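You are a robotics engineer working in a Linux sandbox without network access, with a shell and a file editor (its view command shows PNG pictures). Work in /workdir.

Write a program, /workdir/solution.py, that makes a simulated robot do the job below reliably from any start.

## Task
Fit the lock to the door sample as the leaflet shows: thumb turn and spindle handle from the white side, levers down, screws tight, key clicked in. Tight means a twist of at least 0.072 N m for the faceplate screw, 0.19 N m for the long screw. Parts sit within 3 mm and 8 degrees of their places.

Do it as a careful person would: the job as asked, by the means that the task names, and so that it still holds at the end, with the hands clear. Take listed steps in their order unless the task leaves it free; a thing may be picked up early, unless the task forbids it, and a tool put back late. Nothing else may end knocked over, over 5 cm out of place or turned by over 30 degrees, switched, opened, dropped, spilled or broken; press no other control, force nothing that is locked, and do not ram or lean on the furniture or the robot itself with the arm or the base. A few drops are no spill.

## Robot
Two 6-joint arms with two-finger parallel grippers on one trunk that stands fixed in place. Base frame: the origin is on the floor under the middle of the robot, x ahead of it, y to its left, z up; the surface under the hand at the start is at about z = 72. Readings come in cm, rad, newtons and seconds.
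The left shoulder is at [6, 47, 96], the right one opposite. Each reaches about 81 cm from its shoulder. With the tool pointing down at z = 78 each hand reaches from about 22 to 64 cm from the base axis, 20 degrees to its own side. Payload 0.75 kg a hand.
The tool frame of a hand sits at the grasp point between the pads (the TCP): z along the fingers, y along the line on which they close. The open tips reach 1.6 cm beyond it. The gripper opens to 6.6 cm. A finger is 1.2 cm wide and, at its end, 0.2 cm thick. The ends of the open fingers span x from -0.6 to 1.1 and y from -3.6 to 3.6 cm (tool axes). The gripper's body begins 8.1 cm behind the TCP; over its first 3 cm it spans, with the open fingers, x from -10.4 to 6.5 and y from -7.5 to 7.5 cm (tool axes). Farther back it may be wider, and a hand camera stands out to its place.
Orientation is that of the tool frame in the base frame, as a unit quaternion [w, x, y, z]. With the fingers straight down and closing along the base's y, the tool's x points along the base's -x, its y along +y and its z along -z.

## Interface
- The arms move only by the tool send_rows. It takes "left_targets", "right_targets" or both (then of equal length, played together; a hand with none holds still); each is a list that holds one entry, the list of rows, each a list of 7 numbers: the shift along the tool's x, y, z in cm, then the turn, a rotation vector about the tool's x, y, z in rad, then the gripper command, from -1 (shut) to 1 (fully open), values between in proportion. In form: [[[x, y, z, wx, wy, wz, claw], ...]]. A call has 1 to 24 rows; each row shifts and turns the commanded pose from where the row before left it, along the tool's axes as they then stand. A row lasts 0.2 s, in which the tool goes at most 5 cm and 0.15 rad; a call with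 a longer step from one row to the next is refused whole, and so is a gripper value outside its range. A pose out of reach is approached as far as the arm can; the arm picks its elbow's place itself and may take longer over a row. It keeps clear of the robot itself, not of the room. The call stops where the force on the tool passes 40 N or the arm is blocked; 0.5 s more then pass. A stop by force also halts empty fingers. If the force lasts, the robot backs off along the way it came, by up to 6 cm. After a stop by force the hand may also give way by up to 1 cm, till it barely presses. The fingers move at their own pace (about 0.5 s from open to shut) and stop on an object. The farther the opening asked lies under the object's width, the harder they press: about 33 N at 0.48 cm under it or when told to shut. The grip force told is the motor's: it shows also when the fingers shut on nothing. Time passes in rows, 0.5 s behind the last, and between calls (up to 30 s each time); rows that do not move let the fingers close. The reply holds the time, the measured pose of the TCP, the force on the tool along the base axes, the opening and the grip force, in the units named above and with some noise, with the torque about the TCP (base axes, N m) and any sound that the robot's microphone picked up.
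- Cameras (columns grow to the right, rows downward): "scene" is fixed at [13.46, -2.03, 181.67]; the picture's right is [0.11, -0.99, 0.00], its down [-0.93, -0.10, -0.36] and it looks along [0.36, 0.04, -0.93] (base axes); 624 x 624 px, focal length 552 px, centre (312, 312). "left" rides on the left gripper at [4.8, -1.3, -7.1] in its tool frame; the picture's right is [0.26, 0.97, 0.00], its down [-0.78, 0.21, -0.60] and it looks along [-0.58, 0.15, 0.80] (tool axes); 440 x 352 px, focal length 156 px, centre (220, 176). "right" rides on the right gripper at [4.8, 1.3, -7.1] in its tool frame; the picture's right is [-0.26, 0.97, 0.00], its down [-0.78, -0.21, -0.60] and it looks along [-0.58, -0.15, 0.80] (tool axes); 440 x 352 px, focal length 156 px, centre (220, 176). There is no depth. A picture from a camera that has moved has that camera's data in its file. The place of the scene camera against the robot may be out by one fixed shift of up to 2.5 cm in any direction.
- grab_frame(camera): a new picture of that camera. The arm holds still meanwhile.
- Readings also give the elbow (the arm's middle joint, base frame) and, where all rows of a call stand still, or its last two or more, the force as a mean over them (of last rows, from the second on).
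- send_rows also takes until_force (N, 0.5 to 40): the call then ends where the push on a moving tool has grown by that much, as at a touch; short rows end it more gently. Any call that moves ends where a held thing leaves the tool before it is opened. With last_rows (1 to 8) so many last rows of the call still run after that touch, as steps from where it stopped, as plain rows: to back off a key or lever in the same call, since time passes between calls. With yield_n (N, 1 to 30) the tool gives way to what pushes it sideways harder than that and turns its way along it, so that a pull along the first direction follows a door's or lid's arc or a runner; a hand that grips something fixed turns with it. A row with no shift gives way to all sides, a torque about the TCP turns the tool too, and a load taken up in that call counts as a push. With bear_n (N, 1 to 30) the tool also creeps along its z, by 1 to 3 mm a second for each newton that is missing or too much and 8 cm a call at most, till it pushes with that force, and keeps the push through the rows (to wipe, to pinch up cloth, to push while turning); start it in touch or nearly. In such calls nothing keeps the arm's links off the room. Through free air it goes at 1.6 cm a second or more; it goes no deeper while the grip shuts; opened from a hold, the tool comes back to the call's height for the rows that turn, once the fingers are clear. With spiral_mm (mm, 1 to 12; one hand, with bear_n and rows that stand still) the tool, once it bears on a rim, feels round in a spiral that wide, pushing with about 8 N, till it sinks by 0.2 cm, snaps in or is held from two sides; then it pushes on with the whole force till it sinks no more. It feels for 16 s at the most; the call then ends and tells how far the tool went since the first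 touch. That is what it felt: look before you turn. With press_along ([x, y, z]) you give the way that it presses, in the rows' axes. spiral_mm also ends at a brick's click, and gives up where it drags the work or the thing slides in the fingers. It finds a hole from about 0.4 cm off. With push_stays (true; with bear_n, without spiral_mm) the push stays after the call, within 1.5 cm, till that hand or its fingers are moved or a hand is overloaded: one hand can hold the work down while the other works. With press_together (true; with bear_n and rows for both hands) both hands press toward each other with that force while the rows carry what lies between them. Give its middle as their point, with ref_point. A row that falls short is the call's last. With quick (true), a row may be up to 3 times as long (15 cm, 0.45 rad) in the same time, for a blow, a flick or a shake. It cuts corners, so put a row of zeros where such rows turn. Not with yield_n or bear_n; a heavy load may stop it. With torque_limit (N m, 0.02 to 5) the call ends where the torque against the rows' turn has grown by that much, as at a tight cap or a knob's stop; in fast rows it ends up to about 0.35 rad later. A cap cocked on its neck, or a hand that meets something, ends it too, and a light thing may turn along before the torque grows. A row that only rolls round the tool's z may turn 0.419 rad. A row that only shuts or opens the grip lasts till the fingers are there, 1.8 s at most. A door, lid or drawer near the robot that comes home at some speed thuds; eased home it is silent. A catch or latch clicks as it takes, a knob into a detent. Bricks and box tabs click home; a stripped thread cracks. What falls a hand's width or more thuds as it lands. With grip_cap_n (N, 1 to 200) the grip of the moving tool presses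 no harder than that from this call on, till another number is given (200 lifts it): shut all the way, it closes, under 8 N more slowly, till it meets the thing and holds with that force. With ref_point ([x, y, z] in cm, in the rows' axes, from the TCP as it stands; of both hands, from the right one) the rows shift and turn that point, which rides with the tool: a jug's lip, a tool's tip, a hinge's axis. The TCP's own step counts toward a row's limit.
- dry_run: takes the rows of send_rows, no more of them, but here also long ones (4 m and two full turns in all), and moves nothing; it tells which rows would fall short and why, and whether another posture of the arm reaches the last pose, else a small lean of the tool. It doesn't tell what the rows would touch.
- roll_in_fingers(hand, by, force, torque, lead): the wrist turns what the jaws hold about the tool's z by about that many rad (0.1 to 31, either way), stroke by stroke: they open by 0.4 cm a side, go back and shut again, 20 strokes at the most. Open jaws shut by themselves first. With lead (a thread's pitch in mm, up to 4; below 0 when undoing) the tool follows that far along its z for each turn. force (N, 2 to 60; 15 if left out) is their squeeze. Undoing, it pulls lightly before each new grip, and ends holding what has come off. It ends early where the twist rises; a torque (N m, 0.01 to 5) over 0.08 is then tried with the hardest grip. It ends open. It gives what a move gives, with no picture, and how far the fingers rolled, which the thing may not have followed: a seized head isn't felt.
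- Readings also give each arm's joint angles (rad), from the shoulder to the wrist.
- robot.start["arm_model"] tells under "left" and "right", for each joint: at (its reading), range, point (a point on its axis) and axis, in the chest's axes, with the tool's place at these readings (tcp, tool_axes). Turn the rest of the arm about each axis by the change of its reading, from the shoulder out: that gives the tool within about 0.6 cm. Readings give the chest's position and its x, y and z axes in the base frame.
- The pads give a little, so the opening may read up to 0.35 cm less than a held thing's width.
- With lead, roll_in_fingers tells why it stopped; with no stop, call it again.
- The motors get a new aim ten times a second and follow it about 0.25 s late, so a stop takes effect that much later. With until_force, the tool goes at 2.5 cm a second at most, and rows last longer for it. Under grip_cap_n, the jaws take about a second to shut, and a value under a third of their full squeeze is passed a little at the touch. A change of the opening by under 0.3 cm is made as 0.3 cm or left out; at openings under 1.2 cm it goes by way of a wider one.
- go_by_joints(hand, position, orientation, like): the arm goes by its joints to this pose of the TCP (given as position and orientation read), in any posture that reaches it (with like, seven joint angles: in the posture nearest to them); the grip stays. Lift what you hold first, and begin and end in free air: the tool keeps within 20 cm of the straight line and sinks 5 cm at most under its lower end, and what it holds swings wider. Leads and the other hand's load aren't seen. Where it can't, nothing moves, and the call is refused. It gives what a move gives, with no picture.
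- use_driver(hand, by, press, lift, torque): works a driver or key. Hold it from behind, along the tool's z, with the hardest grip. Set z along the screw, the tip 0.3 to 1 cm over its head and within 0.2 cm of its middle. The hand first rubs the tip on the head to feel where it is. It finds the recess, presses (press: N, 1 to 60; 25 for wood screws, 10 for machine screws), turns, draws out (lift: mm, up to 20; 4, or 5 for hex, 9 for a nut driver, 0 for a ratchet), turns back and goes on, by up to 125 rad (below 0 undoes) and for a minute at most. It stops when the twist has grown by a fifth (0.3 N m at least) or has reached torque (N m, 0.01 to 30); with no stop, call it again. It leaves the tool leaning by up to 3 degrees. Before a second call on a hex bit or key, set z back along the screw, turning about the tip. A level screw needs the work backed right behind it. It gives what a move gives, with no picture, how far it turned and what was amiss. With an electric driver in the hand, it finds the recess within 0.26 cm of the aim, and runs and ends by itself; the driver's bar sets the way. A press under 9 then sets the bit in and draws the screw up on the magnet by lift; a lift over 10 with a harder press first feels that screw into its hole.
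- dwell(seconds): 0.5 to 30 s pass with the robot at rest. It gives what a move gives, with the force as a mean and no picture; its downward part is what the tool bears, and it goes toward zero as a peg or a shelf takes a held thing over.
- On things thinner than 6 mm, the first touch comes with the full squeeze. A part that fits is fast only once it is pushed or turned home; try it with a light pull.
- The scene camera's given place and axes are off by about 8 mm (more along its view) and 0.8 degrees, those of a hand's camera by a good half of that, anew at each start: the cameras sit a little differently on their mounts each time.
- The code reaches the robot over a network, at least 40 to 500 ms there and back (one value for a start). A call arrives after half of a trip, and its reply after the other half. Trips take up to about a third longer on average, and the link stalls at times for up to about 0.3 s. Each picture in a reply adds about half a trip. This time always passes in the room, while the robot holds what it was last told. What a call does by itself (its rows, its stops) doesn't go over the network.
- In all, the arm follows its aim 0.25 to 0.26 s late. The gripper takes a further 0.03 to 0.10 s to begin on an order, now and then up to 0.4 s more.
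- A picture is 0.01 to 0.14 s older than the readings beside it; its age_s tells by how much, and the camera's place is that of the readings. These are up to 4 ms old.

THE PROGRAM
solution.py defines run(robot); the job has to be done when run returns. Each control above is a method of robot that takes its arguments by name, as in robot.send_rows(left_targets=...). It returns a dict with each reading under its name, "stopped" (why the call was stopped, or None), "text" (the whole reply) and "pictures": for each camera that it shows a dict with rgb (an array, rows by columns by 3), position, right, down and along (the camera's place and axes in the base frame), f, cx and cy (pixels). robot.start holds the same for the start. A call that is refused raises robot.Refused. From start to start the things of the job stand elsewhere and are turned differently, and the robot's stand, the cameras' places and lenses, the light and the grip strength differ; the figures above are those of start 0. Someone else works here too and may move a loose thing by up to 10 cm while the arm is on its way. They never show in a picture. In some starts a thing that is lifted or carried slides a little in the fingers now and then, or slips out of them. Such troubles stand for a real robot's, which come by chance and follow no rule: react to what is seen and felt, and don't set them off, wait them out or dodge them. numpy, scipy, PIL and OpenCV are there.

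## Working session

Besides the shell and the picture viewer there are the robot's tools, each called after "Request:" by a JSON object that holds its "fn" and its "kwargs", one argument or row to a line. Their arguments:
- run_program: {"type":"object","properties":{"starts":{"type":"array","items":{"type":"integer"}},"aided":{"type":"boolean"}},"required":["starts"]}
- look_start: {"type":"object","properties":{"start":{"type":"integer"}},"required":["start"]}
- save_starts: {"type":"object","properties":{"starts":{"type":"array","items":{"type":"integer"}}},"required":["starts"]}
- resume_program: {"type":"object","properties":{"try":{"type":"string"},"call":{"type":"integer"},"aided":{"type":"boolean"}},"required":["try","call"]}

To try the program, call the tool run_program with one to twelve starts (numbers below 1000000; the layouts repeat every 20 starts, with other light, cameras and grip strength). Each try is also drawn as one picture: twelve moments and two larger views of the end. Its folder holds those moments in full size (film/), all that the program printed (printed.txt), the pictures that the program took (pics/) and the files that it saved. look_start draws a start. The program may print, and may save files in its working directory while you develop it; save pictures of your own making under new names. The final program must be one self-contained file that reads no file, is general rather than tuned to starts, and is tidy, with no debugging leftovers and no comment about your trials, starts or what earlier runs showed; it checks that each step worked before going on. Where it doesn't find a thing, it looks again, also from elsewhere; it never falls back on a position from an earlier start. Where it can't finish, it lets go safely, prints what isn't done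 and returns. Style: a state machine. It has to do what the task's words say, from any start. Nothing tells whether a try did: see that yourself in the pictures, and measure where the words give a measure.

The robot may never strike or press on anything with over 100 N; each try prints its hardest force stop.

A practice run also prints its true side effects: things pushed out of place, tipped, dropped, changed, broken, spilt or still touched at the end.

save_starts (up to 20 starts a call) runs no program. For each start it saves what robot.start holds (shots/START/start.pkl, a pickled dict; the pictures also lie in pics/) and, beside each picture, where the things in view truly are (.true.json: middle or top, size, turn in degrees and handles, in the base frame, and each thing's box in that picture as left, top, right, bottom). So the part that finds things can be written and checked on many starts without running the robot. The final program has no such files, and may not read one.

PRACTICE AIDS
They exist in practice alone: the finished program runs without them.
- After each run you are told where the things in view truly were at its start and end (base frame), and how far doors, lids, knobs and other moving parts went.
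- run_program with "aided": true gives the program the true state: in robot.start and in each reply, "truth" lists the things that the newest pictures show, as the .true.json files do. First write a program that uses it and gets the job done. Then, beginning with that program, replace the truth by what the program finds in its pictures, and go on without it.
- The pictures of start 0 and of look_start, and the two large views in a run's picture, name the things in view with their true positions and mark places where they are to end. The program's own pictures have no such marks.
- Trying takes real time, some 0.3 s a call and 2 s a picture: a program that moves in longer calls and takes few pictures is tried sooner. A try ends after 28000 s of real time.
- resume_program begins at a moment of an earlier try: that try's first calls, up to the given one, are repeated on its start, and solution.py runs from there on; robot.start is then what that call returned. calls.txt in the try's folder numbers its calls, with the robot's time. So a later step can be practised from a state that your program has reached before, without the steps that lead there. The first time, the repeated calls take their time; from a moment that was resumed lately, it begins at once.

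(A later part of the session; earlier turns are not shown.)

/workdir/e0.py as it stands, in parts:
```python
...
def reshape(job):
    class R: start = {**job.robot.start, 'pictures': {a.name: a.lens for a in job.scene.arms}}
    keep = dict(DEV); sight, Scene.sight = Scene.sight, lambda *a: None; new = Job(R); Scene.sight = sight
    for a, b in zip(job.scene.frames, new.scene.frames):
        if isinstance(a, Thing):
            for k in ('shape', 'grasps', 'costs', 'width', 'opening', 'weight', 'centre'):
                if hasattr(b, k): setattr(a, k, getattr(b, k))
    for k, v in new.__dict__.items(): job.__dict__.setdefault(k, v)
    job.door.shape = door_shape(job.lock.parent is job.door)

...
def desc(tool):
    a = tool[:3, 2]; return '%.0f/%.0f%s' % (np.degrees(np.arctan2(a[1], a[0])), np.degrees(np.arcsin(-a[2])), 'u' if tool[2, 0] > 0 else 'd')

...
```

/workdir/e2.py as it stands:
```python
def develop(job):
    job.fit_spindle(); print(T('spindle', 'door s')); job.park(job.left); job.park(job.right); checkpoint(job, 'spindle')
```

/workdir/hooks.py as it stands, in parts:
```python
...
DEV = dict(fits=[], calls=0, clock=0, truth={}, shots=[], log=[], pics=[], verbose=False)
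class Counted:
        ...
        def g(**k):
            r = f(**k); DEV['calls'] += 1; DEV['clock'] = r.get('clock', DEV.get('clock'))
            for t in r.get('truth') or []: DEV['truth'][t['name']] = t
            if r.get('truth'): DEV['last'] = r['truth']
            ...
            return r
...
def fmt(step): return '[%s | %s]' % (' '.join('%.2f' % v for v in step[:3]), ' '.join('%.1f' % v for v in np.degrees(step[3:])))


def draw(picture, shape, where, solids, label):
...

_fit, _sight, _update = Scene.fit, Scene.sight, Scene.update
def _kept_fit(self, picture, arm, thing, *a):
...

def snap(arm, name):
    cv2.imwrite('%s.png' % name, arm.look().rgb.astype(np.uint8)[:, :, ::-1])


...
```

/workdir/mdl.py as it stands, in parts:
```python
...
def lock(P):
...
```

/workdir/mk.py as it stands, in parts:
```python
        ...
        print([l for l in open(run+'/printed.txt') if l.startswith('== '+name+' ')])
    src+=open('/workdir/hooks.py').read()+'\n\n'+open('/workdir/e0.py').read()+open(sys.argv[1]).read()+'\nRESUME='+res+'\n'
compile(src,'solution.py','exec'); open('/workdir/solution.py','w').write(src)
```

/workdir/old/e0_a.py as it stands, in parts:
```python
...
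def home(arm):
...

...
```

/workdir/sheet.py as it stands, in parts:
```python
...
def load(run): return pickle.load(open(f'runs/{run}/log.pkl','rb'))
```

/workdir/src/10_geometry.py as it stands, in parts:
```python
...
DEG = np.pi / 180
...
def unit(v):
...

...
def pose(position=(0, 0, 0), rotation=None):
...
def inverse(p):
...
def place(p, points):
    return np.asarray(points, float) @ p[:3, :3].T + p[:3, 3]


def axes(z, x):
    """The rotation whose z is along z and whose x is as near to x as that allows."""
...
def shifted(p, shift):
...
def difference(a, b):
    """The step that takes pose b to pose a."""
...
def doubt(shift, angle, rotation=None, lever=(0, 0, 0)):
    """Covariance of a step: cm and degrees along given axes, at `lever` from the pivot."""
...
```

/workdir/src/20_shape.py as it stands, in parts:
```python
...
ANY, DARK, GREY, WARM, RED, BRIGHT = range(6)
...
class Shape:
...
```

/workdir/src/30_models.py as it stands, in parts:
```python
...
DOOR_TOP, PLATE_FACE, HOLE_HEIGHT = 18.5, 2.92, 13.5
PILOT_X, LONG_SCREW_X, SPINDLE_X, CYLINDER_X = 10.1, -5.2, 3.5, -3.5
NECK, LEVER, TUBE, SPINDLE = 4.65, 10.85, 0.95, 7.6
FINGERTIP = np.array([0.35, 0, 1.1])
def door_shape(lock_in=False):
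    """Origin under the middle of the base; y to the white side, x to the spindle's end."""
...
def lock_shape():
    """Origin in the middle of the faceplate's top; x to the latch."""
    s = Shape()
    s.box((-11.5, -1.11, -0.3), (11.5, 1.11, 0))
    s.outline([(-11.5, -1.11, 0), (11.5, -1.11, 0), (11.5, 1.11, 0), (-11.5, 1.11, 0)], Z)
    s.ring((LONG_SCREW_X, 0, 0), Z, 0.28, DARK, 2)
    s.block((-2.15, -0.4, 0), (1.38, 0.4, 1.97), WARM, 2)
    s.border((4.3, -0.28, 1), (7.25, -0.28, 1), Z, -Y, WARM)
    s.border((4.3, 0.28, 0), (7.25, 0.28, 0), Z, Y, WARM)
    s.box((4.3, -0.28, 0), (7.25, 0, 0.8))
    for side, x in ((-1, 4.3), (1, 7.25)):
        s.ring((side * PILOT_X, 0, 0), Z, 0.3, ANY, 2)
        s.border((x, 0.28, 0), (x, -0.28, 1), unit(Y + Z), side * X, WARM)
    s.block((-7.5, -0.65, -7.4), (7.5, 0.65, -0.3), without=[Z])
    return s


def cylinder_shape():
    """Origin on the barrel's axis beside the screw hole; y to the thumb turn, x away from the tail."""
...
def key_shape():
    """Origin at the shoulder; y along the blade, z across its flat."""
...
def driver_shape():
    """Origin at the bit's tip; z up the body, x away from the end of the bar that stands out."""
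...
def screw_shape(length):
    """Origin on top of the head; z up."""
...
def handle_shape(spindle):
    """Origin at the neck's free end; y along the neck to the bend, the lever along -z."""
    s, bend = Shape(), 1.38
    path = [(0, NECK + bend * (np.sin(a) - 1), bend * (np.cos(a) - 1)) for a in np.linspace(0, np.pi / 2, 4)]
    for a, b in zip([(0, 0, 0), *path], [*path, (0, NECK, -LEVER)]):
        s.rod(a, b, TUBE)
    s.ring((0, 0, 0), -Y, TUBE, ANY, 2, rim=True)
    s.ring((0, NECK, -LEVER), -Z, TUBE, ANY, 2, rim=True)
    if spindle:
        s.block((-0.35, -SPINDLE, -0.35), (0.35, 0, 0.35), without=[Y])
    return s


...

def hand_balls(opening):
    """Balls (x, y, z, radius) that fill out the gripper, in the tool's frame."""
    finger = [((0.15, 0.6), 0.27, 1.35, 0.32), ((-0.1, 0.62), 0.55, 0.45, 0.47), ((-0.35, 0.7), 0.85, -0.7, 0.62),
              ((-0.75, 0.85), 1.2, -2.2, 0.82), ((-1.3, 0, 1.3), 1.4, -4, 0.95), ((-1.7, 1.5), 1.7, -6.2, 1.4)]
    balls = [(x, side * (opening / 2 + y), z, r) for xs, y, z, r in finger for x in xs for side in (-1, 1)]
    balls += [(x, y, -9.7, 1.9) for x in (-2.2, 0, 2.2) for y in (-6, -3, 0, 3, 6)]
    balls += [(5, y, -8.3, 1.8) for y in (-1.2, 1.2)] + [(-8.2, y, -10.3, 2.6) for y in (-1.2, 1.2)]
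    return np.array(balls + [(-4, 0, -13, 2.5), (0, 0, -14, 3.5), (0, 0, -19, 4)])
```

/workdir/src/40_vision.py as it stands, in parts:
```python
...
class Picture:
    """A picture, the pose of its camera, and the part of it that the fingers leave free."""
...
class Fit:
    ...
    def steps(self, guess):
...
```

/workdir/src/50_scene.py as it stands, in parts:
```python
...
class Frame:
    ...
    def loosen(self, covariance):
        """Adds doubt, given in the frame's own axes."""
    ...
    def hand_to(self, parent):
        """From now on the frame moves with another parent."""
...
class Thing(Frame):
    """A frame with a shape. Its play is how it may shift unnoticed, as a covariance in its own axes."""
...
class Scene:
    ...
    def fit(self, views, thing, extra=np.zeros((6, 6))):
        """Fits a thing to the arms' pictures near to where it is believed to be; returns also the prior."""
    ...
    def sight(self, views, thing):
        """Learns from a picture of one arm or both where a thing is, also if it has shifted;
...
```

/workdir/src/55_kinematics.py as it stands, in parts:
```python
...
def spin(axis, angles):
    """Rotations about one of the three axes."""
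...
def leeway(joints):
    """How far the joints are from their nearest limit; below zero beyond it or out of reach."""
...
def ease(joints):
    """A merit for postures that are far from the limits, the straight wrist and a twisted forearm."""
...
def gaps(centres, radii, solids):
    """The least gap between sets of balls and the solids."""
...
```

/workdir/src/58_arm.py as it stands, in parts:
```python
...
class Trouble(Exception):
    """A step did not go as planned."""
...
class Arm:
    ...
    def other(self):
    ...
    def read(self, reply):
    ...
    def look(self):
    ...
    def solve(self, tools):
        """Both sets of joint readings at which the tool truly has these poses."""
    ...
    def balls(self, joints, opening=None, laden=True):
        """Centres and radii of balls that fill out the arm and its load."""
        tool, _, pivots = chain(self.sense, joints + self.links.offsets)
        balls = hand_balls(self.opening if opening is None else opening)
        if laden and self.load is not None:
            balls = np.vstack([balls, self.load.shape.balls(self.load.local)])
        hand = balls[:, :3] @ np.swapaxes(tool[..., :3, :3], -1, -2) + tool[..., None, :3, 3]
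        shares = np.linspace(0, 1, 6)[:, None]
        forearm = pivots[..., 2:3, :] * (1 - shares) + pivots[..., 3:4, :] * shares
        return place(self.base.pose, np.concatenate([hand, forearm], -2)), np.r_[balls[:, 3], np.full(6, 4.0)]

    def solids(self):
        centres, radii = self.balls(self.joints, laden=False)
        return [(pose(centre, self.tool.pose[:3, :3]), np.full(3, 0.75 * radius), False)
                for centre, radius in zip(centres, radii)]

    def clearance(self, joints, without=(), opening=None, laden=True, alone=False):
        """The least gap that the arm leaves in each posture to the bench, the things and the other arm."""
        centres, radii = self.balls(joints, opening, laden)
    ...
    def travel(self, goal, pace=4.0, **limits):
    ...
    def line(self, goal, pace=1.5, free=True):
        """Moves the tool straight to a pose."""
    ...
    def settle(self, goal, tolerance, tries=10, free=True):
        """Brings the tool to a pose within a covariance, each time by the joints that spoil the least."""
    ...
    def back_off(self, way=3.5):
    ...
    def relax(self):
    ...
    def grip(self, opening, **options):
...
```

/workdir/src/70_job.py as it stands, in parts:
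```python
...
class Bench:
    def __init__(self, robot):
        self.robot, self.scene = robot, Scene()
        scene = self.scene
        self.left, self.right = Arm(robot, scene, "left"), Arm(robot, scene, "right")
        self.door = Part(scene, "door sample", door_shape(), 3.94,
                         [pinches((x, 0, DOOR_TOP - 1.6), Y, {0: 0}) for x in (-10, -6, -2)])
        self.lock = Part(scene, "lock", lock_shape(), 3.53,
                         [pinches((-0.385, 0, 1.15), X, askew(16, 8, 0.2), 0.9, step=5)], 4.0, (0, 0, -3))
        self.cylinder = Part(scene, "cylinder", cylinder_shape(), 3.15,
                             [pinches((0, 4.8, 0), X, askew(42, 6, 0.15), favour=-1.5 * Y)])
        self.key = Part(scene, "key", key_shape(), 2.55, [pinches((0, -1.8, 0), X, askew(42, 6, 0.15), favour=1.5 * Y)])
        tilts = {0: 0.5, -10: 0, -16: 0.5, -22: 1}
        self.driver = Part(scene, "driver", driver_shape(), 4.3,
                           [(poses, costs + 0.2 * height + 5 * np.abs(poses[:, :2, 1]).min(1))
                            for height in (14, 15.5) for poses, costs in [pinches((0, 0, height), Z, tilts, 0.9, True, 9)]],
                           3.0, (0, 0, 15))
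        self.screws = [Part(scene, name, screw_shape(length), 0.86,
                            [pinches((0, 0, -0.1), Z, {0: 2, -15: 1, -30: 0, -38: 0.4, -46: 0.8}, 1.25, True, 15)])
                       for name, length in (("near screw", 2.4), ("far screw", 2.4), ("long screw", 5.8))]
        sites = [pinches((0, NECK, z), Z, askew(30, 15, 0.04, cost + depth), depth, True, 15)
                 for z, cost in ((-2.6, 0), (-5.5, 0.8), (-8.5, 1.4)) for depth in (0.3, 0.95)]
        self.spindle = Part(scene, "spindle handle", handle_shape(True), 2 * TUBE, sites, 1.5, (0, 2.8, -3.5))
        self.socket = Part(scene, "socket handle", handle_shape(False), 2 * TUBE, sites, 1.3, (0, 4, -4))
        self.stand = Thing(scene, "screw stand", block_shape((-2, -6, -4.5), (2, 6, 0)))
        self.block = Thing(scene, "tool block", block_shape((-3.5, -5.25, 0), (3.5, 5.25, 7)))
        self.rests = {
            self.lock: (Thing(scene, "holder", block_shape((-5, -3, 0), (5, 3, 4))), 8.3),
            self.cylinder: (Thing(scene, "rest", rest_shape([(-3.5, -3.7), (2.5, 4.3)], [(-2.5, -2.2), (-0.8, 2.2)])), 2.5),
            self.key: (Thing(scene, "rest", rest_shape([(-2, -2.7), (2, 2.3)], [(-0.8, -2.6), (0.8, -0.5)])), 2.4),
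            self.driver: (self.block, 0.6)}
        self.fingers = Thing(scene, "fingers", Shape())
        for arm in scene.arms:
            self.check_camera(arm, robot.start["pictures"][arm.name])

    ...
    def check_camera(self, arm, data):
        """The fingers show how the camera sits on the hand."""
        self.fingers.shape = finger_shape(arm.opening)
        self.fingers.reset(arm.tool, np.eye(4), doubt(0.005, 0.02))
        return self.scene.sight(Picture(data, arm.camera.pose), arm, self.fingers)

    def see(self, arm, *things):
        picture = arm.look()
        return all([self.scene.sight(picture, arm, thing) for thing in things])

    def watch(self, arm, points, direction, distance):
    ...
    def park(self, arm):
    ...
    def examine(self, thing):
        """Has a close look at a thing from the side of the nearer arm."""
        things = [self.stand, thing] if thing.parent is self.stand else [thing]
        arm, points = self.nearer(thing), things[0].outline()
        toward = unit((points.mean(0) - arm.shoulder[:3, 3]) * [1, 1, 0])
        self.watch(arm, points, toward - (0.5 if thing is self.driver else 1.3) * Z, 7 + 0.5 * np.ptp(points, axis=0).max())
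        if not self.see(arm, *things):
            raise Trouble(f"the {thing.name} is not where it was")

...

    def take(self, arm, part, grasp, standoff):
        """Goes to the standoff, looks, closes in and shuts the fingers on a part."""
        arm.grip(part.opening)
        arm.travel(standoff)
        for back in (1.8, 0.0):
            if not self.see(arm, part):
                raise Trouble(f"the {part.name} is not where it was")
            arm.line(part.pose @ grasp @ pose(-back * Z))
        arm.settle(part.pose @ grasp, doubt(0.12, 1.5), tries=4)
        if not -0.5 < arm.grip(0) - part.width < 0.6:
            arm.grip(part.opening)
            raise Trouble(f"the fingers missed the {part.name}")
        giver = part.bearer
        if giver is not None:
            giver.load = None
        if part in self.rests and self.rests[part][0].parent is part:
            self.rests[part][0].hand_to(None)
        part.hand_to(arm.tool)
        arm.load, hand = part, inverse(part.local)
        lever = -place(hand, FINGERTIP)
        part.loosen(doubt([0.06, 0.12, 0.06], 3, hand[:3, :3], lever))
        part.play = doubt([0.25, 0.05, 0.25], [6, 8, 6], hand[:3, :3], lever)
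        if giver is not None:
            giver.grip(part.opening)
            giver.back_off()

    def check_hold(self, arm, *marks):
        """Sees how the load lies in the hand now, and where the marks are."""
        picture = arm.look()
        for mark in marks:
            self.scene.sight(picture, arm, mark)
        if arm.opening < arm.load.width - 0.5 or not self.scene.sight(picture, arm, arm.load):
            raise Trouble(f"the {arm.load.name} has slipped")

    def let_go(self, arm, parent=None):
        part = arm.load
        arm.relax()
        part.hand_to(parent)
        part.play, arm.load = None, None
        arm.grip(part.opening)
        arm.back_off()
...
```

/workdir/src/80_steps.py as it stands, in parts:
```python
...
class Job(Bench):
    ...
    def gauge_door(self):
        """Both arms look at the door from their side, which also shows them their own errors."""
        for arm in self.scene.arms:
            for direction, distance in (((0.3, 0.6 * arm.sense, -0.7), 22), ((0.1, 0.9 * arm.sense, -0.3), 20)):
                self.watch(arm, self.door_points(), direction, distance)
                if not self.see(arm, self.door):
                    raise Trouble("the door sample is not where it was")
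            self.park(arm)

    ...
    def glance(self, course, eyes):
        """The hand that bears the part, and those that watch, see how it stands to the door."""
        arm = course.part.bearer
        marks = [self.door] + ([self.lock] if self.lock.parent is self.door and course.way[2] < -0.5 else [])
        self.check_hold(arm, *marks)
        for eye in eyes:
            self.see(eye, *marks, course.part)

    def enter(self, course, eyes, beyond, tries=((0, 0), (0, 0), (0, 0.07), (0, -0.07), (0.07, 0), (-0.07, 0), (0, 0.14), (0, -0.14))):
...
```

```bash
cd /workdir && python3 - <<'E'
s=open('src/30_models.py').read()
a=s.index('def hand_balls')
s=s[:a]+'''def hand_balls():
    """Balls that fill out the shut gripper: centres, their shifts for each cm of opening, and radii."""
    finger = [((0.15, 0.6), 0.27, 1.35, 0.32), ((-0.1, 0.62), 0.55, 0.45, 0.47), ((-0.35, 0.7), 0.85, -0.7, 0.62),
              ((-0.75, 0.85), 1.2, -2.2, 0.82), ((-1.3, 0, 1.3), 1.4, -4, 0.95), ((-1.7, 1.5), 1.7, -6.2, 1.4)]
    fingers = [(x, side * y, z, r, side / 2) for xs, y, z, r in finger for x in xs for side in (-1, 1)]
    body = [(x, y, -9.7, 1.9, 0) for x in (-2.2, 0, 2.2) for y in (-6, -3, 0, 3, 6)]
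    body += [(5, y, -8.3, 1.8, 0) for y in (-1.2, 1.2)] + [(-8.2, y, -10.3, 2.6, 0) for y in (-1.2, 1.2)]
    balls = np.array(fingers + body + [(-4, 0, -13, 2.5, 0), (0, 0, -14, 3.5, 0), (0, 0, -19, 4, 0)])
    return balls[:, :3], np.outer(balls[:, 4], Y), balls[:, 3]


HAND_CENTRES, HAND_SHIFTS, HAND_RADII = hand_balls()


def hands(tools, openings):
    """The centres of the gripper's balls at tool poses and openings."""
    return place(tools, HAND_CENTRES + np.multiply.outer(openings, HAND_SHIFTS))
'''
s=s.replace("NECK, LEVER, TUBE, SPINDLE = 4.65, 10.85, 0.95, 7.6","NECK, BEND, LEVER, TUBE, SPINDLE = 4.65, 1.38, 10.85, 0.95, 7.6")
s=s.replace("s, bend = Shape(), 1.38\n","s = Shape()\n").replace("NECK + bend * (np.sin(a) - 1), bend * (","NECK + BEND * (np.sin(a) - 1), BEND * (")
open('src/30_models.py','w').write(s)

s=open('src/10_geometry.py').read()
s=s.replace('''    return np.asarray(points, float) @ p[:3, :3].T + p[:3, 3]
''','''    """Points carried by a pose, or by each of an array of poses."""
    shift = p[:3, 3] if p.ndim == 2 else p[..., None, :3, 3]
    return np.asarray(points, float) @ np.swapaxes(p[..., :3, :3], -1, -2) + shift
''')
open('src/10_geometry.py','w').write(s)

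s=open('src/58_arm.py').read()
a=s.index("        balls = hand_balls(self.opening"); b=s.index("    def solids(self):")
s=s[:a]+'''        shares = np.linspace(0, 1, 6)[:, None]
        centres = [hands(tool, self.opening if opening is None else opening),
                   pivots[..., 2:3, :] * (1 - shares) + pivots[..., 3:4, :] * shares]
        radii = [HAND_RADII, np.full(6, 4.0)]
        if laden and self.load is not None:
            balls = self.load.shape.balls(self.load.local)
            centres.append(place(tool, balls[:, :3]))
            radii.append(balls[:, 3])
        return place(self.base.pose, np.concatenate(centres, -2)), np.concatenate(radii)

'''+s[b:]
open('src/58_arm.py','w').write(s)
E
cat > src/60_grasps.py <<'E'


# ----------------------------------------------------------------------------
# Grasps: which to take, and how to change one by way of the other hand.
# ----------------------------------------------------------------------------

STANDOFF = 3.5
GRASP = np.dtype([("pose", float, (4, 4)), ("width", float), ("opening", float), ("cost", float), ("final", bool)])


def pinches(point, normal, width, costs, depth=1.0, is_round=False, step=10, final=False):
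    """Grasps all round a point, which lies so deep between the fingers. They close along the normal, or
    across it if it is a round bar's axis; `costs` tells for each angle by which they may come askew.
    A final grasp is one with which the part can be put in."""
    skews, angles, sides = (v.ravel() for v in np.meshgrid(list(costs), np.arange(0, 360, step), (1, -1)))
    frame = axes(normal, X if abs(normal[0]) < 0.9 else Y)
    z = (frame @ spin(2, angles * DEG) @ spin(1, -skews * DEG))[..., 0]
    y = sides[:, None] * unit(np.cross(normal, z) if is_round else normal - z * (z @ normal)[:, None])
    grasps = np.zeros(len(z), GRASP)
    grasps["pose"] = np.eye(4)
    grasps["pose"][:, :3, :3] = np.stack([np.cross(y, z), y, z], 2)
    grasps["pose"][:, :3, 3] = point - grasps["pose"][:, :3, :3] @ [FINGERTIP[0], 0, depth]
    grasps["width"], grasps["opening"], grasps["final"] = width, min(1.1 * width + 1.1, 6.6), final
    grasps["cost"] = [costs[skew] for skew in skews]
    return grasps


def askew(most, step, price, base=0.0):
    return {angle: base + price * abs(angle) for angle in range(-most, most + 1, step)}


def leading(point, way, width, depth=1.0):
    """Final grasps that lead a part along a level way: square to it, from above and behind, the camera on top."""
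    grasps = pinches(point, X, width, askew(8, 4, 0.15), depth, step=5, final=True)
    up, along = grasps["pose"][:, 2, 0], grasps["pose"][:, :3, 2]
    pitch = np.arctan2(-along[:, 2], along @ way) / DEG
    grasps["cost"] += 0.05 * np.abs(pitch - 35)
    return grasps[(up > 0) & (pitch > 18) & (pitch < 62)]


class Part(Thing):
    """A thing that the hands can take with these grasps, so heavy about its centre."""

    def __init__(self, scene, name, shape, grasps, weight=0.0, centre=(0, 0, 0)):
        super().__init__(scene, name, shape)
        self.weight, self.centre, self.taken = weight, centre, None
        grasps = np.concatenate(grasps)
        path = np.stack([grasps["pose"] @ pose(-back * Z) for back in (0, 1, 2, STANDOFF)])
        room = gaps(hands(path, grasps["opening"]), HAND_RADII, shape.solids).min(0)
        grasps["cost"] += 2 * np.maximum(0.5 - room, 0)
        self.grasps = grasps[room > 0.1]

    @property
    def bearer(self):
        return next((arm for arm in self.scene.arms if arm.load is self), None)

    @property
    def held(self):
        """The grasp as it is now, in an array of one."""
        grasps = np.array([self.taken])
        grasps["pose"] = inverse(self.local)
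        change = difference(grasps["pose"][0], self.taken["pose"])
        grasps["final"] &= np.linalg.norm(change[:3]) < 1.2 and np.linalg.norm(change[3:]) < 22 * DEG
        return grasps


def rate(arm, part, grasps, places, least=0.0):
    """For each grasp: how well the arm can follow the part through these places and draw back from
    the last, and the postures for that."""
    poses = grasps["pose"]
    joints = arm.solve(np.stack([*(where @ poses for where in places), places[-1] @ poses @ pose(-STANDOFF * Z)], 1))
    valid = (leeway(joints).min(-1) > 0.02) & (np.nan_to_num(np.abs(np.diff(joints, axis=-2))).max((-1, -2)) < 1.2)
    gap = np.full(valid.shape, -1.0)
    if valid.any():
        openings = grasps["opening"][np.nonzero(valid)[1], None]
        gap[valid] = arm.clearance(joints[valid], [part], openings, laden=False, alone=True).min(-1)
    merit = np.where(gap > least, ease(joints).min(-1) + 2 * np.minimum(gap, 0.5) + 0.5 * np.minimum(gap, 2), -np.inf)
    return merit.max(0) - grasps["cost"], joints[merit.argmax(0), np.arange(len(grasps))]


def best_of(merits, count):
    order = np.argsort(-merits)[:count]
    return order[np.isfinite(merits[order])]


def concord(these, those):
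    """For each pair of grasps, how well two hands can hold a part by them at once."""
    angle = np.arccos(np.clip(these["pose"][:, :3, 2] @ those["pose"][:, :3, 2].T, -1, 1)) / DEG
    room, others = np.zeros(angle.shape), hands(those["pose"], those["opening"])
    for row, hand, apart in zip(room, hands(these["pose"], these["opening"]), angle > 85):
        distances = (cdist(others[apart].reshape(-1, 3), hand) - HAND_RADII).min(1)
        row[apart] = (distances.reshape(-1, len(HAND_RADII)) - HAND_RADII).min(1)
    return np.where(room > 0.7, np.minimum(room, 2.5) - 0.02 * np.abs(angle - 120), -np.inf)


def meeting(part, giver, held, grasp):
    """Postures in which one hand shows the part and the other stands before it, with both cameras
    looking down if it can be; and their merit."""
    rng, count, taker = np.random.default_rng(0), 5000, giver.other
    places = np.tile(np.eye(4), (count, 1, 1))
    places[:, :3, :3] = Rotation.from_quat(rng.normal(size=(count, 4))).as_matrix()
    middles = rng.uniform((37, -12, 94), (48, 12, 110), (count, 3))
    places[:, :3, 3] = middles - places[:, :3, :3] @ (held["pose"][:3, 3] + grasp["pose"][:3, 3]) / 2
    merit, choices = -0.04 * (middles[:, 2] - 94), []
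    for arm, tools in ((giver, places[:, None] @ held["pose"]),
                       (taker, places[:, None] @ grasp["pose"] @ [np.eye(4), pose(-STANDOFF * Z)])):
        joints = arm.solve(tools)
        merits = np.where(leeway(joints).min(-1) > 0.08, ease(joints).min(-1), -np.inf)
        choices.append(joints[merits.argmax(0), np.arange(count)])
        merit += merits.max(0) + 3 * np.minimum(-(tools[:, 0] @ arm.camera.local)[:, 2, 2], 0.75)
    for i in best_of(merit, 40):
        showing, taking = choices[0][i, 0], choices[1][i]
        (first, radii), (second, _) = (giver.balls(showing, held["opening"], False),
                                       taker.balls(taking[0], grasp["opening"], False))
        balls = part.shape.balls(places[i])
        if min(giver.clearance(showing, [part], laden=False, alone=True),
               taker.clearance(taking, [part], laden=False, alone=True).min(),
               gaps(balls[:, :3], balls[:, 3], part.scene.solids([part]))) > 2.5 \
                and (cdist(first, second) - radii - radii[:, None]).min() > 0.6:
            return merit[i], showing, taking[1]
    return -np.inf, None, None


def relay(part, bearer, starts, start_merits, arm, end_merits):
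    """The best row of grasps, hand after hand, from one of the starts to a good one of the arm."""
    first, last = best_of(start_merits, 30), best_of(end_merits, 20)
    if not len(first) or not len(last):
        return None
    starts, ends = starts[first], part.grasps[last]
    if bearer is not arm:
        merit = start_merits[first, None] + concord(starts, ends) + end_merits[last]
        rows = [(merit.flat[k], [starts[k // len(ends)], ends[k % len(ends)]]) for k in best_of(merit.ravel(), 10)]
    else:
        before = start_merits[first, None] + concord(starts, part.grasps)
        after = end_merits[last, None] + concord(ends, part.grasps)
        merit = before.max(0) + after.max(0) - part.grasps["cost"]
        rows = [(merit[k], [starts[before[:, k].argmax()], part.grasps[k], ends[after[:, k].argmax()]])
                for k in best_of(merit, 40)[::2]]
    arms = [bearer, bearer.other]
    merits = np.array([merit + sum(meeting(part, *step)[0] for step in zip(arms, row, row[1:])) for merit, row in rows])
    return next((rows[k][1] for k in best_of(merits, 1)), None)


class Course:
    """The straight way by which a part goes home. Seats and way are in the frame of the parent;
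    the part's tip comes to the hole when it is `entry` short of its seat."""

    def __init__(self, part, parent, seats, way, tip, entry, hover=2.5):
        self.part, self.parent, self.seats, self.seat = part, parent, seats, seats[0]
        self.along, self.tip, self.entry, self.hover = way, np.array(tip, float), entry, entry + hover

    @property
    def way(self):
        return self.parent.pose[:3, :3] @ self.along

    @property
    def frame(self):
        return axes(self.way, X)

    def place(self, short, seat=None):
        return self.parent.pose @ pose(-short * self.along) @ (self.seat if seat is None else seat)

    def tool(self, short, aside=(0, 0)):
        return shifted(self.place(short) @ inverse(self.part.local), self.frame[:, :2] @ aside)

    def miss(self):
        """Where the tip is against its seat: across the way in two directions, and along it."""
        return (place(self.part.pose, self.tip) - place(self.place(0), self.tip)) @ self.frame

    @property
    def short(self):
        return -self.miss()[2]

    def rate(self, arm, grasps, least=0.0):
        """For each grasp the merit of the best seat, that seat's number, and the posture before it."""
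        final = grasps["final"]
        merits, joints = np.full((len(self.seats), len(grasps)), -np.inf), np.zeros((len(self.seats), len(grasps), 5, 6))
        for i, seat in enumerate(self.seats):
            places = [self.place(short, seat) for short in (self.hover, self.entry, self.entry / 2, 0)]
            merits[i, final], joints[i, final] = rate(arm, self.part, grasps[final], places, least)
        best = merits.argmax(0)
        return merits.max(0), best, joints[best, np.arange(len(grasps)), 0]
E
python3 - <<'E'
s=open('/workdir/src/70_job.py').read()
a=s.index("        self.door = Part("); b=s.index("        self.stand = Thing(")
s=s[:a]+'''        self.door = Part(scene, "door sample", door_shape(),
                         [pinches((x, 0, DOOR_TOP - 1.6), Y, 3.94, {0: 0}) for x in (-10, -6, -2)])
        self.lock = Part(scene, "lock", lock_shape(),
                         [pinches((-0.385, 0, 1.15), X, 3.53, askew(16, 8, 0.2), 0.9, step=5, final=True)], 4.0, (0, 0, -3))
        self.cylinder = Part(scene, "cylinder", cylinder_shape(),
                             [leading((0, 4.8, 0), -Y, 3.1), pinches((0, 4.8, 0), X, 3.1, askew(36, 12, 0.15, 1)),
                              pinches((-0.84, -1.5, 0), X, 3.2, askew(42, 6, 0.1, 0.5), 0.8, step=15)], 1.0)
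        self.key = Part(scene, "key", key_shape(),
                        [leading((0, -1.8, 0), Y, 2.55), pinches((0, -1.8, 0), X, 2.55, askew(24, 12, 0.15, 0.5)),
                         *(pinches((x, -1.6, 0), Y, 2.65, askew(24, 12, 0.15, 1.5), step=15) for x in (-0.95, 0.95)),
                         pinches((0, 1.6, 0), Z, 0.22, {0: 0.5}, 1.1)])
        tilts = {0: 0.5, -10: 0, -16: 0.5, -22: 1}
        grasps = np.concatenate([pinches((0, 0, z), Z, 4.3, tilts, 0.9, True, 9, final=True) for z in (14, 15.5)])
        grasps["cost"] += 0.2 * grasps["pose"][:, 2, 3] + 5 * np.abs(grasps["pose"][:, :2, 1]).min(1)
        self.driver = Part(scene, "driver", driver_shape(), [grasps], 3.0, (0, 0, 15))
        grasps = pinches((0, 0, -0.1), Z, 0.8, {0: 2, -15: 1, -30: 0, -38: 0.4, -46: 0.8}, 1.25, True, 15, final=True)
        grasps["cost"] += 1.5 * (grasps["pose"][:, 2, 0] > 0)
        self.screws = [Part(scene, name, screw_shape(length), [grasps])
                       for name, length in (("near screw", 2.4), ("far screw", 2.4), ("long screw", 5.8))]
        grasps = [leading((0, NECK - BEND, -BEND), -Y, 1.65, 1.6),
                  *(pinches((0, NECK, z), Z, 1.7, askew(30, 15, 0.04, cost + depth), depth, True, 15)
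                    for z, cost in ((-2.6, 0), (-5.5, 0.3), (-8.5, 1)) for depth in (0.4, 0.95))]
        self.spindle = Part(scene, "spindle handle", handle_shape(True), grasps, 1.5, (0, 2.8, -3.5))
        self.socket = Part(scene, "socket handle", handle_shape(False), grasps, 1.3, (0, 4, -4))
'''+s[b:]
s=s.replace("self.scene.sight(Picture(data, arm.camera.pose), arm, self.fingers)","self.scene.sight({arm: Picture(data, arm.camera.pose)}, self.fingers)")
s=s.replace('''    def see(self, arm, *things):
        picture = arm.look()
        return all([self.scene.sight(picture, arm, thing) for thing in things])
''','''    def see(self, arms, *things):
        """Takes a picture with each of the arms; tells whether they show the last of the things."""
        views = {arm: arm.look() for arm in arms}
        return [self.scene.sight(views, thing) for thing in things][-1]
''')
s=s.replace("if not self.see(arm, *things):","if not self.see([arm], *things):")
a=s.index("    def take(self")
s=s[:a]+'''    def take(self, arm, part, grasp, standoff):
        """Goes to the standoff, looks, closes in and shuts the fingers on a part."""
        giver = part.bearer
        arm.grip(grasp["opening"])
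        arm.travel(standoff)
        for back in (1.8, 0.0):
            if not self.see([arm] if giver is None else [arm, giver], part):
                raise Trouble(f"the {part.name} is not where it was")
            arm.line(part.pose @ grasp["pose"] @ pose(-back * Z))
        arm.settle(part.pose @ grasp["pose"], doubt(0.12, 1.5), tries=4)
        if not -min(0.5, 0.6 * grasp["width"]) < arm.grip(0) - grasp["width"] < 0.6:
            arm.grip(grasp["opening"])
            arm.back_off()
            raise Trouble(f"the fingers missed the {part.name}")
        if part in self.rests and self.rests[part][0].parent is part:
            self.rests[part][0].hand_to(None)
        part.hand_to(arm.tool)
        arm.load, hand = part, inverse(part.local)
        lever = -place(hand, FINGERTIP)
        part.loosen(doubt([0.06, 0.12, 0.06], 3, hand[:3, :3], lever))
        part.play = doubt([0.25, 0.05, 0.25], [6, 8, 6], hand[:3, :3], lever)
        if giver is not None:
            giver.load = None
            giver.grip(part.taken["opening"])
            giver.back_off()
        part.taken = grasp

    def check_hold(self, arm, eyes=(), marks=()):
        """Sees how the load lies in the hand now, and where the marks are."""
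        part = arm.load
        if not self.see([arm, *eyes], *marks, part) or arm.opening < max(part.taken["width"] - 0.6, 0.08):
            raise Trouble(f"the {part.name} has slipped")

    def let_go(self, arm, parent=None):
        part = arm.load
        arm.relax()
        part.hand_to(parent)
        part.play, arm.load = None, None
        arm.grip(part.taken["opening"])
        arm.back_off()

    def pick(self, part, arm, end_merits, lift):
        """Takes a part up, if it can be with a grasp that suits its end, else with one that leads there."""
        places = [shifted(part.pose, lift * Z), part.pose]
        rated = {hand: rate(hand, part, part.grasps, places) for hand in (arm, arm.other)}
        hand, choice = arm, best_of(rated[arm][0] + end_merits, 1)
        if not len(choice):
            for hand in (arm.other, arm):
                row = relay(part, hand, part.grasps, rated[hand][0], arm, end_merits)
                if row is not None:
                    choice = np.flatnonzero(part.grasps == row[0])
                    break
            else:
                raise Trouble(f"the hands find no way to take the {part.name}")
        self.take(hand, part, part.grasps[choice[0]], rated[hand][1][choice[0], -1])
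        hand.line(shifted(hand.tool.pose, lift * Z), free=False)
        self.check_hold(hand)

    def hand_over(self, part, arm, end_merits):
        giver = part.bearer
        row = relay(part, giver, part.held, np.zeros(1), arm, end_merits)
        if row is None:
            raise Trouble(f"the hands find no way to turn the {part.name} round")
        _, showing, standoff = meeting(part, giver, *row[:2])
        self.park(giver.other)
        giver.travel(showing, pace=3)
        self.take(giver.other, part, row[1], standoff)
        self.check_hold(giver.other, [giver])

    def fetch(self, arm, course, lift, tilt=180):
        """Gets the part into the arm's hand and brings it before its seat."""
        part = course.part
        if part.bearer is None:
            self.examine(part)
        end_merits = course.rate(arm, part.grasps)[0]
        if part.bearer is None:
            self.pick(part, arm, end_merits, lift)
        for _ in range(5):
            merit, seat, posture = course.rate(arm, part.held, least=-0.2)
            if part.bearer is arm and np.isfinite(merit[0]):
                course.seat = course.seats[seat[0]]
                self.park(arm.other)
                return arm.travel(posture[0], pace=3, tilt=tilt)
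            self.hand_over(part, arm, end_merits)
        raise Trouble(f"the {part.name} does not come to lie right in the hand")
'''
open('/workdir/src/70_job.py','w').write(s)
s=open('/workdir/src/80_steps.py').read()
s=s.replace("self.see(arm, self.door)","self.see([arm], self.door)")
s=s.replace('''        arm = course.part.bearer
        marks = [self.door] + ([self.lock] if self.lock.parent is self.door and course.way[2] < -0.5 else [])
        self.check_hold(arm, *marks)
        for eye in eyes:
            self.see(eye, *marks, course.part)
''','''        marks = [self.door] + ([self.lock] if self.lock.parent is self.door and course.way[2] < -0.5 else [])
        self.check_hold(course.part.bearer, eyes, marks)
''')
s=s.replace('''        arm = course.part.bearer
        for aside in tries:''','''        arm = course.part.bearer
        self.glance(course, eyes)
        for aside in tries:''')
open('/workdir/src/80_steps.py','w').write(s)
E
cat t_p.py lay.py
```

```text
from dev import *
from lay import LAY
for f in ('src/60_grasps.py','src/70_job.py'): exec(compile(open(f).read(),f,'exec'))
class R:
    def __init__(s,n): s.start=pickle.load(open('shots/%d/start.pkl'%n,'rb'))
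def tp(T,name):
    t = T[name]; c = np.array(t['centre'], float); R = turn(Z * (t['yaw'] + 90) * DEG)
    if name == 'lock cylinder':
        R = turn(Z * (T['cylinder rest']['yaw'] + 90 if 'cylinder rest' in T else YAW) * DEG); return pose(c + R @ [.5, -1.3, 0], R)
    if name == 'door key': return pose(c + R @ [0, .15, 0], R)
    if name == 'spindle handle': return pose(c, turn(Z * t['yaw'] * DEG) @ turn(-Y * np.pi / 2)) @ pose((0, 1, 4.95))
    if name == 'socket handle': return pose(c, turn(Z * (t['yaw'] + 180) * DEG) @ turn(Y * np.pi / 2)) @ pose((0, -2.8, 4.95))
    c[2] = {'mortise lock': 80.3, 'electric cross screwdriver': 72.6, 'screw stand': 76.5}.get(name, 72)
    return pose(c, R)
NAMES = {'door': 'door sample', 'lock': 'mortise lock', 'cylinder': 'lock cylinder', 'key': 'door key', 'driver': 'electric cross screwdriver', 'stand': 'screw stand', 'spindle': 'spindle handle', 'socket': 'socket handle'}
YAW=-25
def desc(where,g):
    a=(where@g)[:3,2]; return '%4.0f/%2.0f%s'%(np.degrees(np.arctan2(a[1],a[0])),np.degrees(np.arcsin(-a[2])),'u' if (where@g)[2,0]>0 else 'd')
if __name__=='__main__':
  for n in (map(int,sys.argv[1:]) if sys.argv[1:] else range(20)):
    t0=time.time(); b=Bench(R(n)); T=dict(LAY[n]); T.setdefault('door sample',dict(centre=[57,5,0],yaw=-90))
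    for a,nm in NAMES.items():
        if nm in T: b.note(getattr(b,a),tp(T,nm),.3,2)
    d=b.door; far=place(d.pose,(PILOT_X,0,0)); ex=max(np.hypot(*(far-a.shoulder[:3,3])[:2]) for a in b.scene.arms)-74.5
    if ex>1: d.local=shifted(d.local,-X*min(4.2,ex/.78))
    out=['%2d %2.0f %2.0f'%(n,*d.pose[:2,3])]
    C=[(b.left,Course(b.lock,d,[pose((0,0,DOOR_TOP))],-Z,(0,0,-7.4),7.1),6),
       (b.right,Course(b.screws[1],d,spun(pose((PILOT_X,0,DOOR_TOP+1.2))),-Z,(0,0,-2.4),1.2),2.5),
       (b.right,Course(b.driver,d,spun(pose((PILOT_X,0,DOOR_TOP))),-Z,(0,0,0),.9),8),
       (b.left,Course(b.cylinder,d,[pose((CYLINDER_X,0,HOLE_HEIGHT))],-Y,(-.8,-3.1,0),6.02),3),
       (b.right,Course(b.key,d,[pose((CYLINDER_X,-3.6,HOLE_HEIGHT))],Y,(0,2.6,0),2.1),3),
       (b.left,Course(b.spindle,d,[pose((SPINDLE_X,PLATE_FACE,HOLE_HEIGHT))],-Y,(0,-7.6,0),7.6),5),
       (b.right,Course(b.socket,d,[pose((SPINDLE_X,-PLATE_FACE,HOLE_HEIGHT),turn(Z*np.pi))],Y,(0,0,0),1.76),5)]
    for arm,c,lift in C:
        p=c.part
        if not p.known: out.append('?'*18); continue
        e=c.rate(arm,p.grasps)[0]-p.costs; r=rate(arm,p,p.grasps,[shifted(p.pose,lift*Z),p.pose])[0]; k=best_of(r+e,1)
        if len(k): k=k[0]; out.append('%s %3.1f %3.1f %3.1f'%(desc(p.pose,p.grasps[k]),r[k],e[k]+p.costs[k],p.costs[k]-p.costs.min()))
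        else:
            row=relay(p,arm,p.grasps,r-p.costs,arm,e)
            out.append('NONE %d %d'%(np.isfinite(r).sum(),np.isfinite(e).sum()) if row is None else 'relay '+desc(p.pose,row[0])+' z'+'/'.join('%.0f'%place(g,[.35,0,.4])[2] for g in row)+desc(c.place(0),row[2]))
    print('|'.join(out),'%.0fs'%(time.time()-t0))
  print([len(p.grasps) for p in (b.door,b.lock,b.cylinder,b.key,b.driver,b.screws[0],b.spindle,b.socket)])
import json,glob,numpy as np
LAY=[]
for s in range(20):
    T={}
    for f in glob.glob('/workdir/shots/%d/pics/*.true.json'%s):
        d=json.load(open(f)); d=d['things'] if isinstance(d,dict) and 'things' in d else d
        for t in d: T[t['name']]=t
    LAY.append(T)
if __name__=='__main__':
    for s,T in enumerate(LAY):
        def f(n,o=90):
            t=T.get(n); return '%3.0f %3.0f %4.0f'%(t['centre'][0],t['centre'][1],(t['yaw']+o+180)%360-180) if t else ' '*12
        print('%2d'%s,' | '.join([f('door sample')[:7],f('mortise lock'),f('lock cylinder'),f('cylinder rest')[7:],f('spindle handle',0),f('socket handle',0),f('door key'),f('screw stand'),f('electric cross screwdriver'),f('leaflet')]))
```

```bash
cd /workdir && python3 - <<'E'
s=open('t_p.py').read()
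a=s.index("        e=c.rate(arm"); b=s.index("    print('|'.join(out)")
s=s[:a]+'''        e=c.rate(arm,p.grasps)[0]; r=rate(arm,p,p.grasps,[shifted(p.pose,lift*Z),p.pose])[0]; k=best_of(r+e,1)
        if len(k): k=k[0]; out.append('%s %3.1f %3.1f'%(desc(p.pose,p.grasps[k]['pose']),r[k],e[k]))
        else:
            row=relay(p,arm,p.grasps,r,arm,e)
            out.append('NONE %d %d'%(np.isfinite(r).sum(),np.isfinite(e).sum()) if row is None else 'R'+desc(p.pose,row[0]['pose'])+' '+'/'.join('%.1f'%g['width'] if p not in (b.spindle,b.socket) else '%.0f'%place(g['pose'],[.35,0,.4])[2] for g in row)+desc(c.place(0),row[2]['pose']))
'''+s[b:]
open('t_p.py','w').write(s)
s=open('hooks.py').read()
a=s.index("_fit, _sight, _update"); b=s.index("def snap(")
s=s[:a]+'''_fit, _sight = Scene.fit, Scene.sight
def _kept_fit(self, views, thing, *a):
    r = _fit(self, views, thing, *a); DEV['fits'].append(r); return r
def _logged_sight(self, views, thing):
    DEV['fits'] = []; guess = thing.pose; solids = [self.solids(without=[thing]) + arm.other.solids() for arm in views]; tools = [arm.tool.pose for arm in views]
    seen = _sight(self, views, thing); F = DEV['fits']
    wide = len(F) > 1 and F[1][0].support > F[0][0].support + .07; fit, _, spread = F[int(wide)]
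    step = fit.steps(guess); n = len(DEV['shots']); chi = np.sqrt(step @ np.linalg.solve(spread, step))
    if DEV.get('fitlog', True) or wide or not seen or chi > 5:
        print('  fit%d c%d %s %s %.2f/%.0f %s chi %.1f%s%s' % (n, DEV['calls'], ''.join(arm.name[0] for arm in views), thing.name, fit.support, fit.extent, fmt(step[:6]), chi, ' SHIFT(%.2f)' % F[0][0].support if wide else '', '' if seen else ' UNSEEN'))
    os.makedirs('fits', exist_ok=True)
    for i, (arm, picture) in enumerate(views.items()):
        cv2.imwrite('fits/%03d.jpg' % (n + i), draw(picture, thing.shape, fit.poses[i], solids[i], '%d %s %s %.2f' % (n + i, arm.name[0], thing.name, fit.support))[:, :, ::-1], [1, 90]); DEV['shots'].append(n + i)
        DEV['pics'].append(dict(n=n + i, group=n, f=picture.f, rgb=cv2.imencode('.png', picture.rgb.astype(np.uint8))[1] if DEV.get('keep', True) else None, free=np.packbits(picture.free), camera=picture.camera.copy(), name=thing.name, guess=guess, spread=spread, pose=fit.poses[i], support=fit.support, solids=solids[i], arm=arm.name, tool=tools[i]))
    return seen
Scene.fit, Scene.sight = _kept_fit, _logged_sight


'''+s[b:]
open('hooks.py','w').write(s)
s=open('e0.py').read()
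s=s.replace("('shape', 'grasps', 'costs', 'width', 'opening', 'weight', 'centre')","('shape', 'grasps', 'weight', 'centre')")
open('e0.py','w').write(s)
E
python3 t_p.py
```

```text
 0 52  0| -72/30u 5.9 5.2| -57/30d 5.4 4.7|  13/10d 3.5 3.1| -99/59u 1.1 3.2|R  40/52d 2.5/0.2/2.5  90/35u|R 129/90u -3/-8/-1 -90/45u|R-154/90u -3/-8/-1  90/35u 10s
 1 49 -5| -69/20d 6.0 4.9|  99/30d 5.2 5.4|  14/10d 3.5 3.1|-115/45u 3.9 5.2|R  87/80u 2.5/0.2/2.5  90/35u|R 115/90u -3/-8/-1 -90/45u|R-176/90u -3/-8/-1  90/40u 13s
 2 53  5|-108/35u 6.0 5.3|  98/30d 5.4 3.4|  22/10d 3.4 1.4|NONE 87 37|R  28/64d 2.5/0.2/2.5  90/35u|R 122/90u -3/-8/-1 -90/35u|R 170/90u -3/-8/-1  90/35u 8s
 3 54  0| -95/30u 6.0 4.7|  87/30d 5.4 4.5|  -6/10d 3.4 3.1|R  65/60d 3.1/3.2/3.1 -90/40u|R  73/60d 2.5/0.2/2.5  90/35u|R 151/90u -3/-8/-1 -90/40u|R 174/90u -3/-8/-1  90/35u 11s
 4 53 -5|-116/30u 4.7 4.0|  92/30d 5.4 5.1|??????????????????|R  33/67u 3.1/3.2/3.1 -90/40u|R  58/44u 2.5/0.2/2.5  90/35u|R 136/90u -3/-8/-1 -90/35u|R-153/90u -3/-8/-1  90/35u 8s
 5 53  5|-106/50u 5.6 5.1| -14/30d 5.5 3.6|  11/10d 3.4 1.4|-115/60u 2.5 4.5|NONE 0 42|R 110/90u -3/-8/-0 -90/50u|R  21/75d -2/-8/-1  90/45u 6s
 6 48 10| -99/70d 5.6 5.2|  -1/30d 5.4 3.4| -36/10d 3.2 2.1| -79/45u 3.1 5.2|R  85/67d 2.5/0.2/2.5  90/35u|R 124/90u -3/-8/-1 -90/40u|R 180/90u -3/-8/-1  90/35u 8s
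 7 53 -5| -78/30u 5.9 4.0|  86/30d 5.4 5.1|??????????????????|-107/60u 1.7 3.4|  89/50u 2.5 5.2|R 109/90u -3/-8/-1 -90/45u|R-153/90u -3/-8/-1  90/35u 6s
 8 53 -5| -74/30u 5.1 4.0| -13/30d 5.6 5.2|   0/10d 3.4 3.1|R  -4/64u 3.1/3.2/3.1 -90/35u| 100/60u 3.1 4.8|R  97/90u -3/-8/-1 -90/45u|R-160/90u -3/-8/-1  90/35u 11s
 9 52  0|-100/40u 5.6 5.1|  76/30d 5.4 4.7|   2/10d 3.4 3.1|-107/60u 1.7 3.8|  61/50u 4.2 5.2|R  85/90u -3/-8/-1 -90/45u|R-147/90u -3/-8/-1  90/35u 9s
10 53  5| -68/45u 5.6 5.2| -51/30d 5.4 3.4|  16/10d 3.5 1.4|R  65/60d 3.1/3.2/3.1 -90/35u|R -99/90u 2.5/0.2/2.5  90/35u|R 140/90u -3/-8/-1 -90/40u|R-164/90u -3/-8/-1  90/40u 9s
11 52  0|-102/30u 6.0 5.2|  85/30d 5.4 4.7| -19/10u 3.1 3.2|-111/50u 2.7 4.9|R  35/59d 2.5/0.2/2.5  90/35u|R 119/90u -3/-8/-1 -90/35u|R-173/90u -3/-8/-1  90/35u 10s
12 52  0|-106/30u 6.0 5.2|  69/30d 5.5 4.7|  21/10d 3.4 3.1|-115/60u 2.1 4.5|R -53/90d 2.5/0.2/2.5  90/35u|R 109/90u -3/-8/-1 -90/35u|R 170/90u -3/-8/-1  90/35u 10s
13 53 -5| -77/30u 5.9 4.0|  76/30d 5.4 5.1|  19/10d 3.4 3.1| -99/59u 0.9 3.1|NONE 0 45|R 109/90u -3/-8/-1 -90/45u|R 164/90u -3/-8/-1  90/35u 10s
14 53  5|-115/50u 4.4 5.1| 117/30d 5.4 3.4|  54/10u 3.3 2.1| -90/60u 1.6 3.8|NONE 0 45|R 117/90u -3/-8/-1 -90/45u|R 148/90u -3/-8/-1  90/40u 7s
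15 49  5| -64/20d 6.0 5.2|  62/30d 5.5 4.3|  61/10u 3.3 3.0|-115/55u 3.3 4.7|R  -1/59d 2.5/0.2/2.5  90/35u|R 103/90u -3/-8/-1 -90/35u|R 170/90u -3/-8/-1  90/35u 10s
16 53  5| -98/45u 5.9 5.2|  51/30d 5.5 3.3|??????????????????|R  13/59u 3.1/3.2/3.1 -90/40u|  92/54u 0.8 3.7|R 146/90u -3/-8/-1 -90/45u|R   9/75d -2/-8/-1  90/35u 7s
17 54  0| -91/30u 6.0 4.7|??????????????????|??????????????????|-107/60u 1.5 3.8|R  61/44u 2.5/0.2/2.5  90/35u|R 116/90u -3/-8/-1 -90/40u|R-170/90u -3/-8/-1  90/35u 6s
18 53 -5| -85/30u 5.4 4.0|  77/30d 5.4 5.1|  -7/10d 3.4 3.1| -98/45u 3.6 4.9|R  81/60d 2.5/0.2/2.5  90/35u|R 128/90u -3/-8/-1 -90/35u|R-160/90u -3/-8/-1  90/45u 12s
19 53  5|-110/44u 1.7 2.7| -15/30d 5.5 3.6|  34/10u 2.9 1.9|R  65/80u 3.1/3.2/3.1 -90/35u|R 120/80d 2.5/0.2/2.5  90/35u|R 138/90u -3/-8/-0 -90/50u|R-163/90u -3/-8/-1  90/35u 10s
[75, 166, 983, 553, 640, 240, 1131, 1237]
```

```bash
cd /workdir
python3 mk.py e2.py runs/044_start13/ck_lock.pkl
```

```text
['== lock  call 87  t=172.0  cpu 12\n']
```

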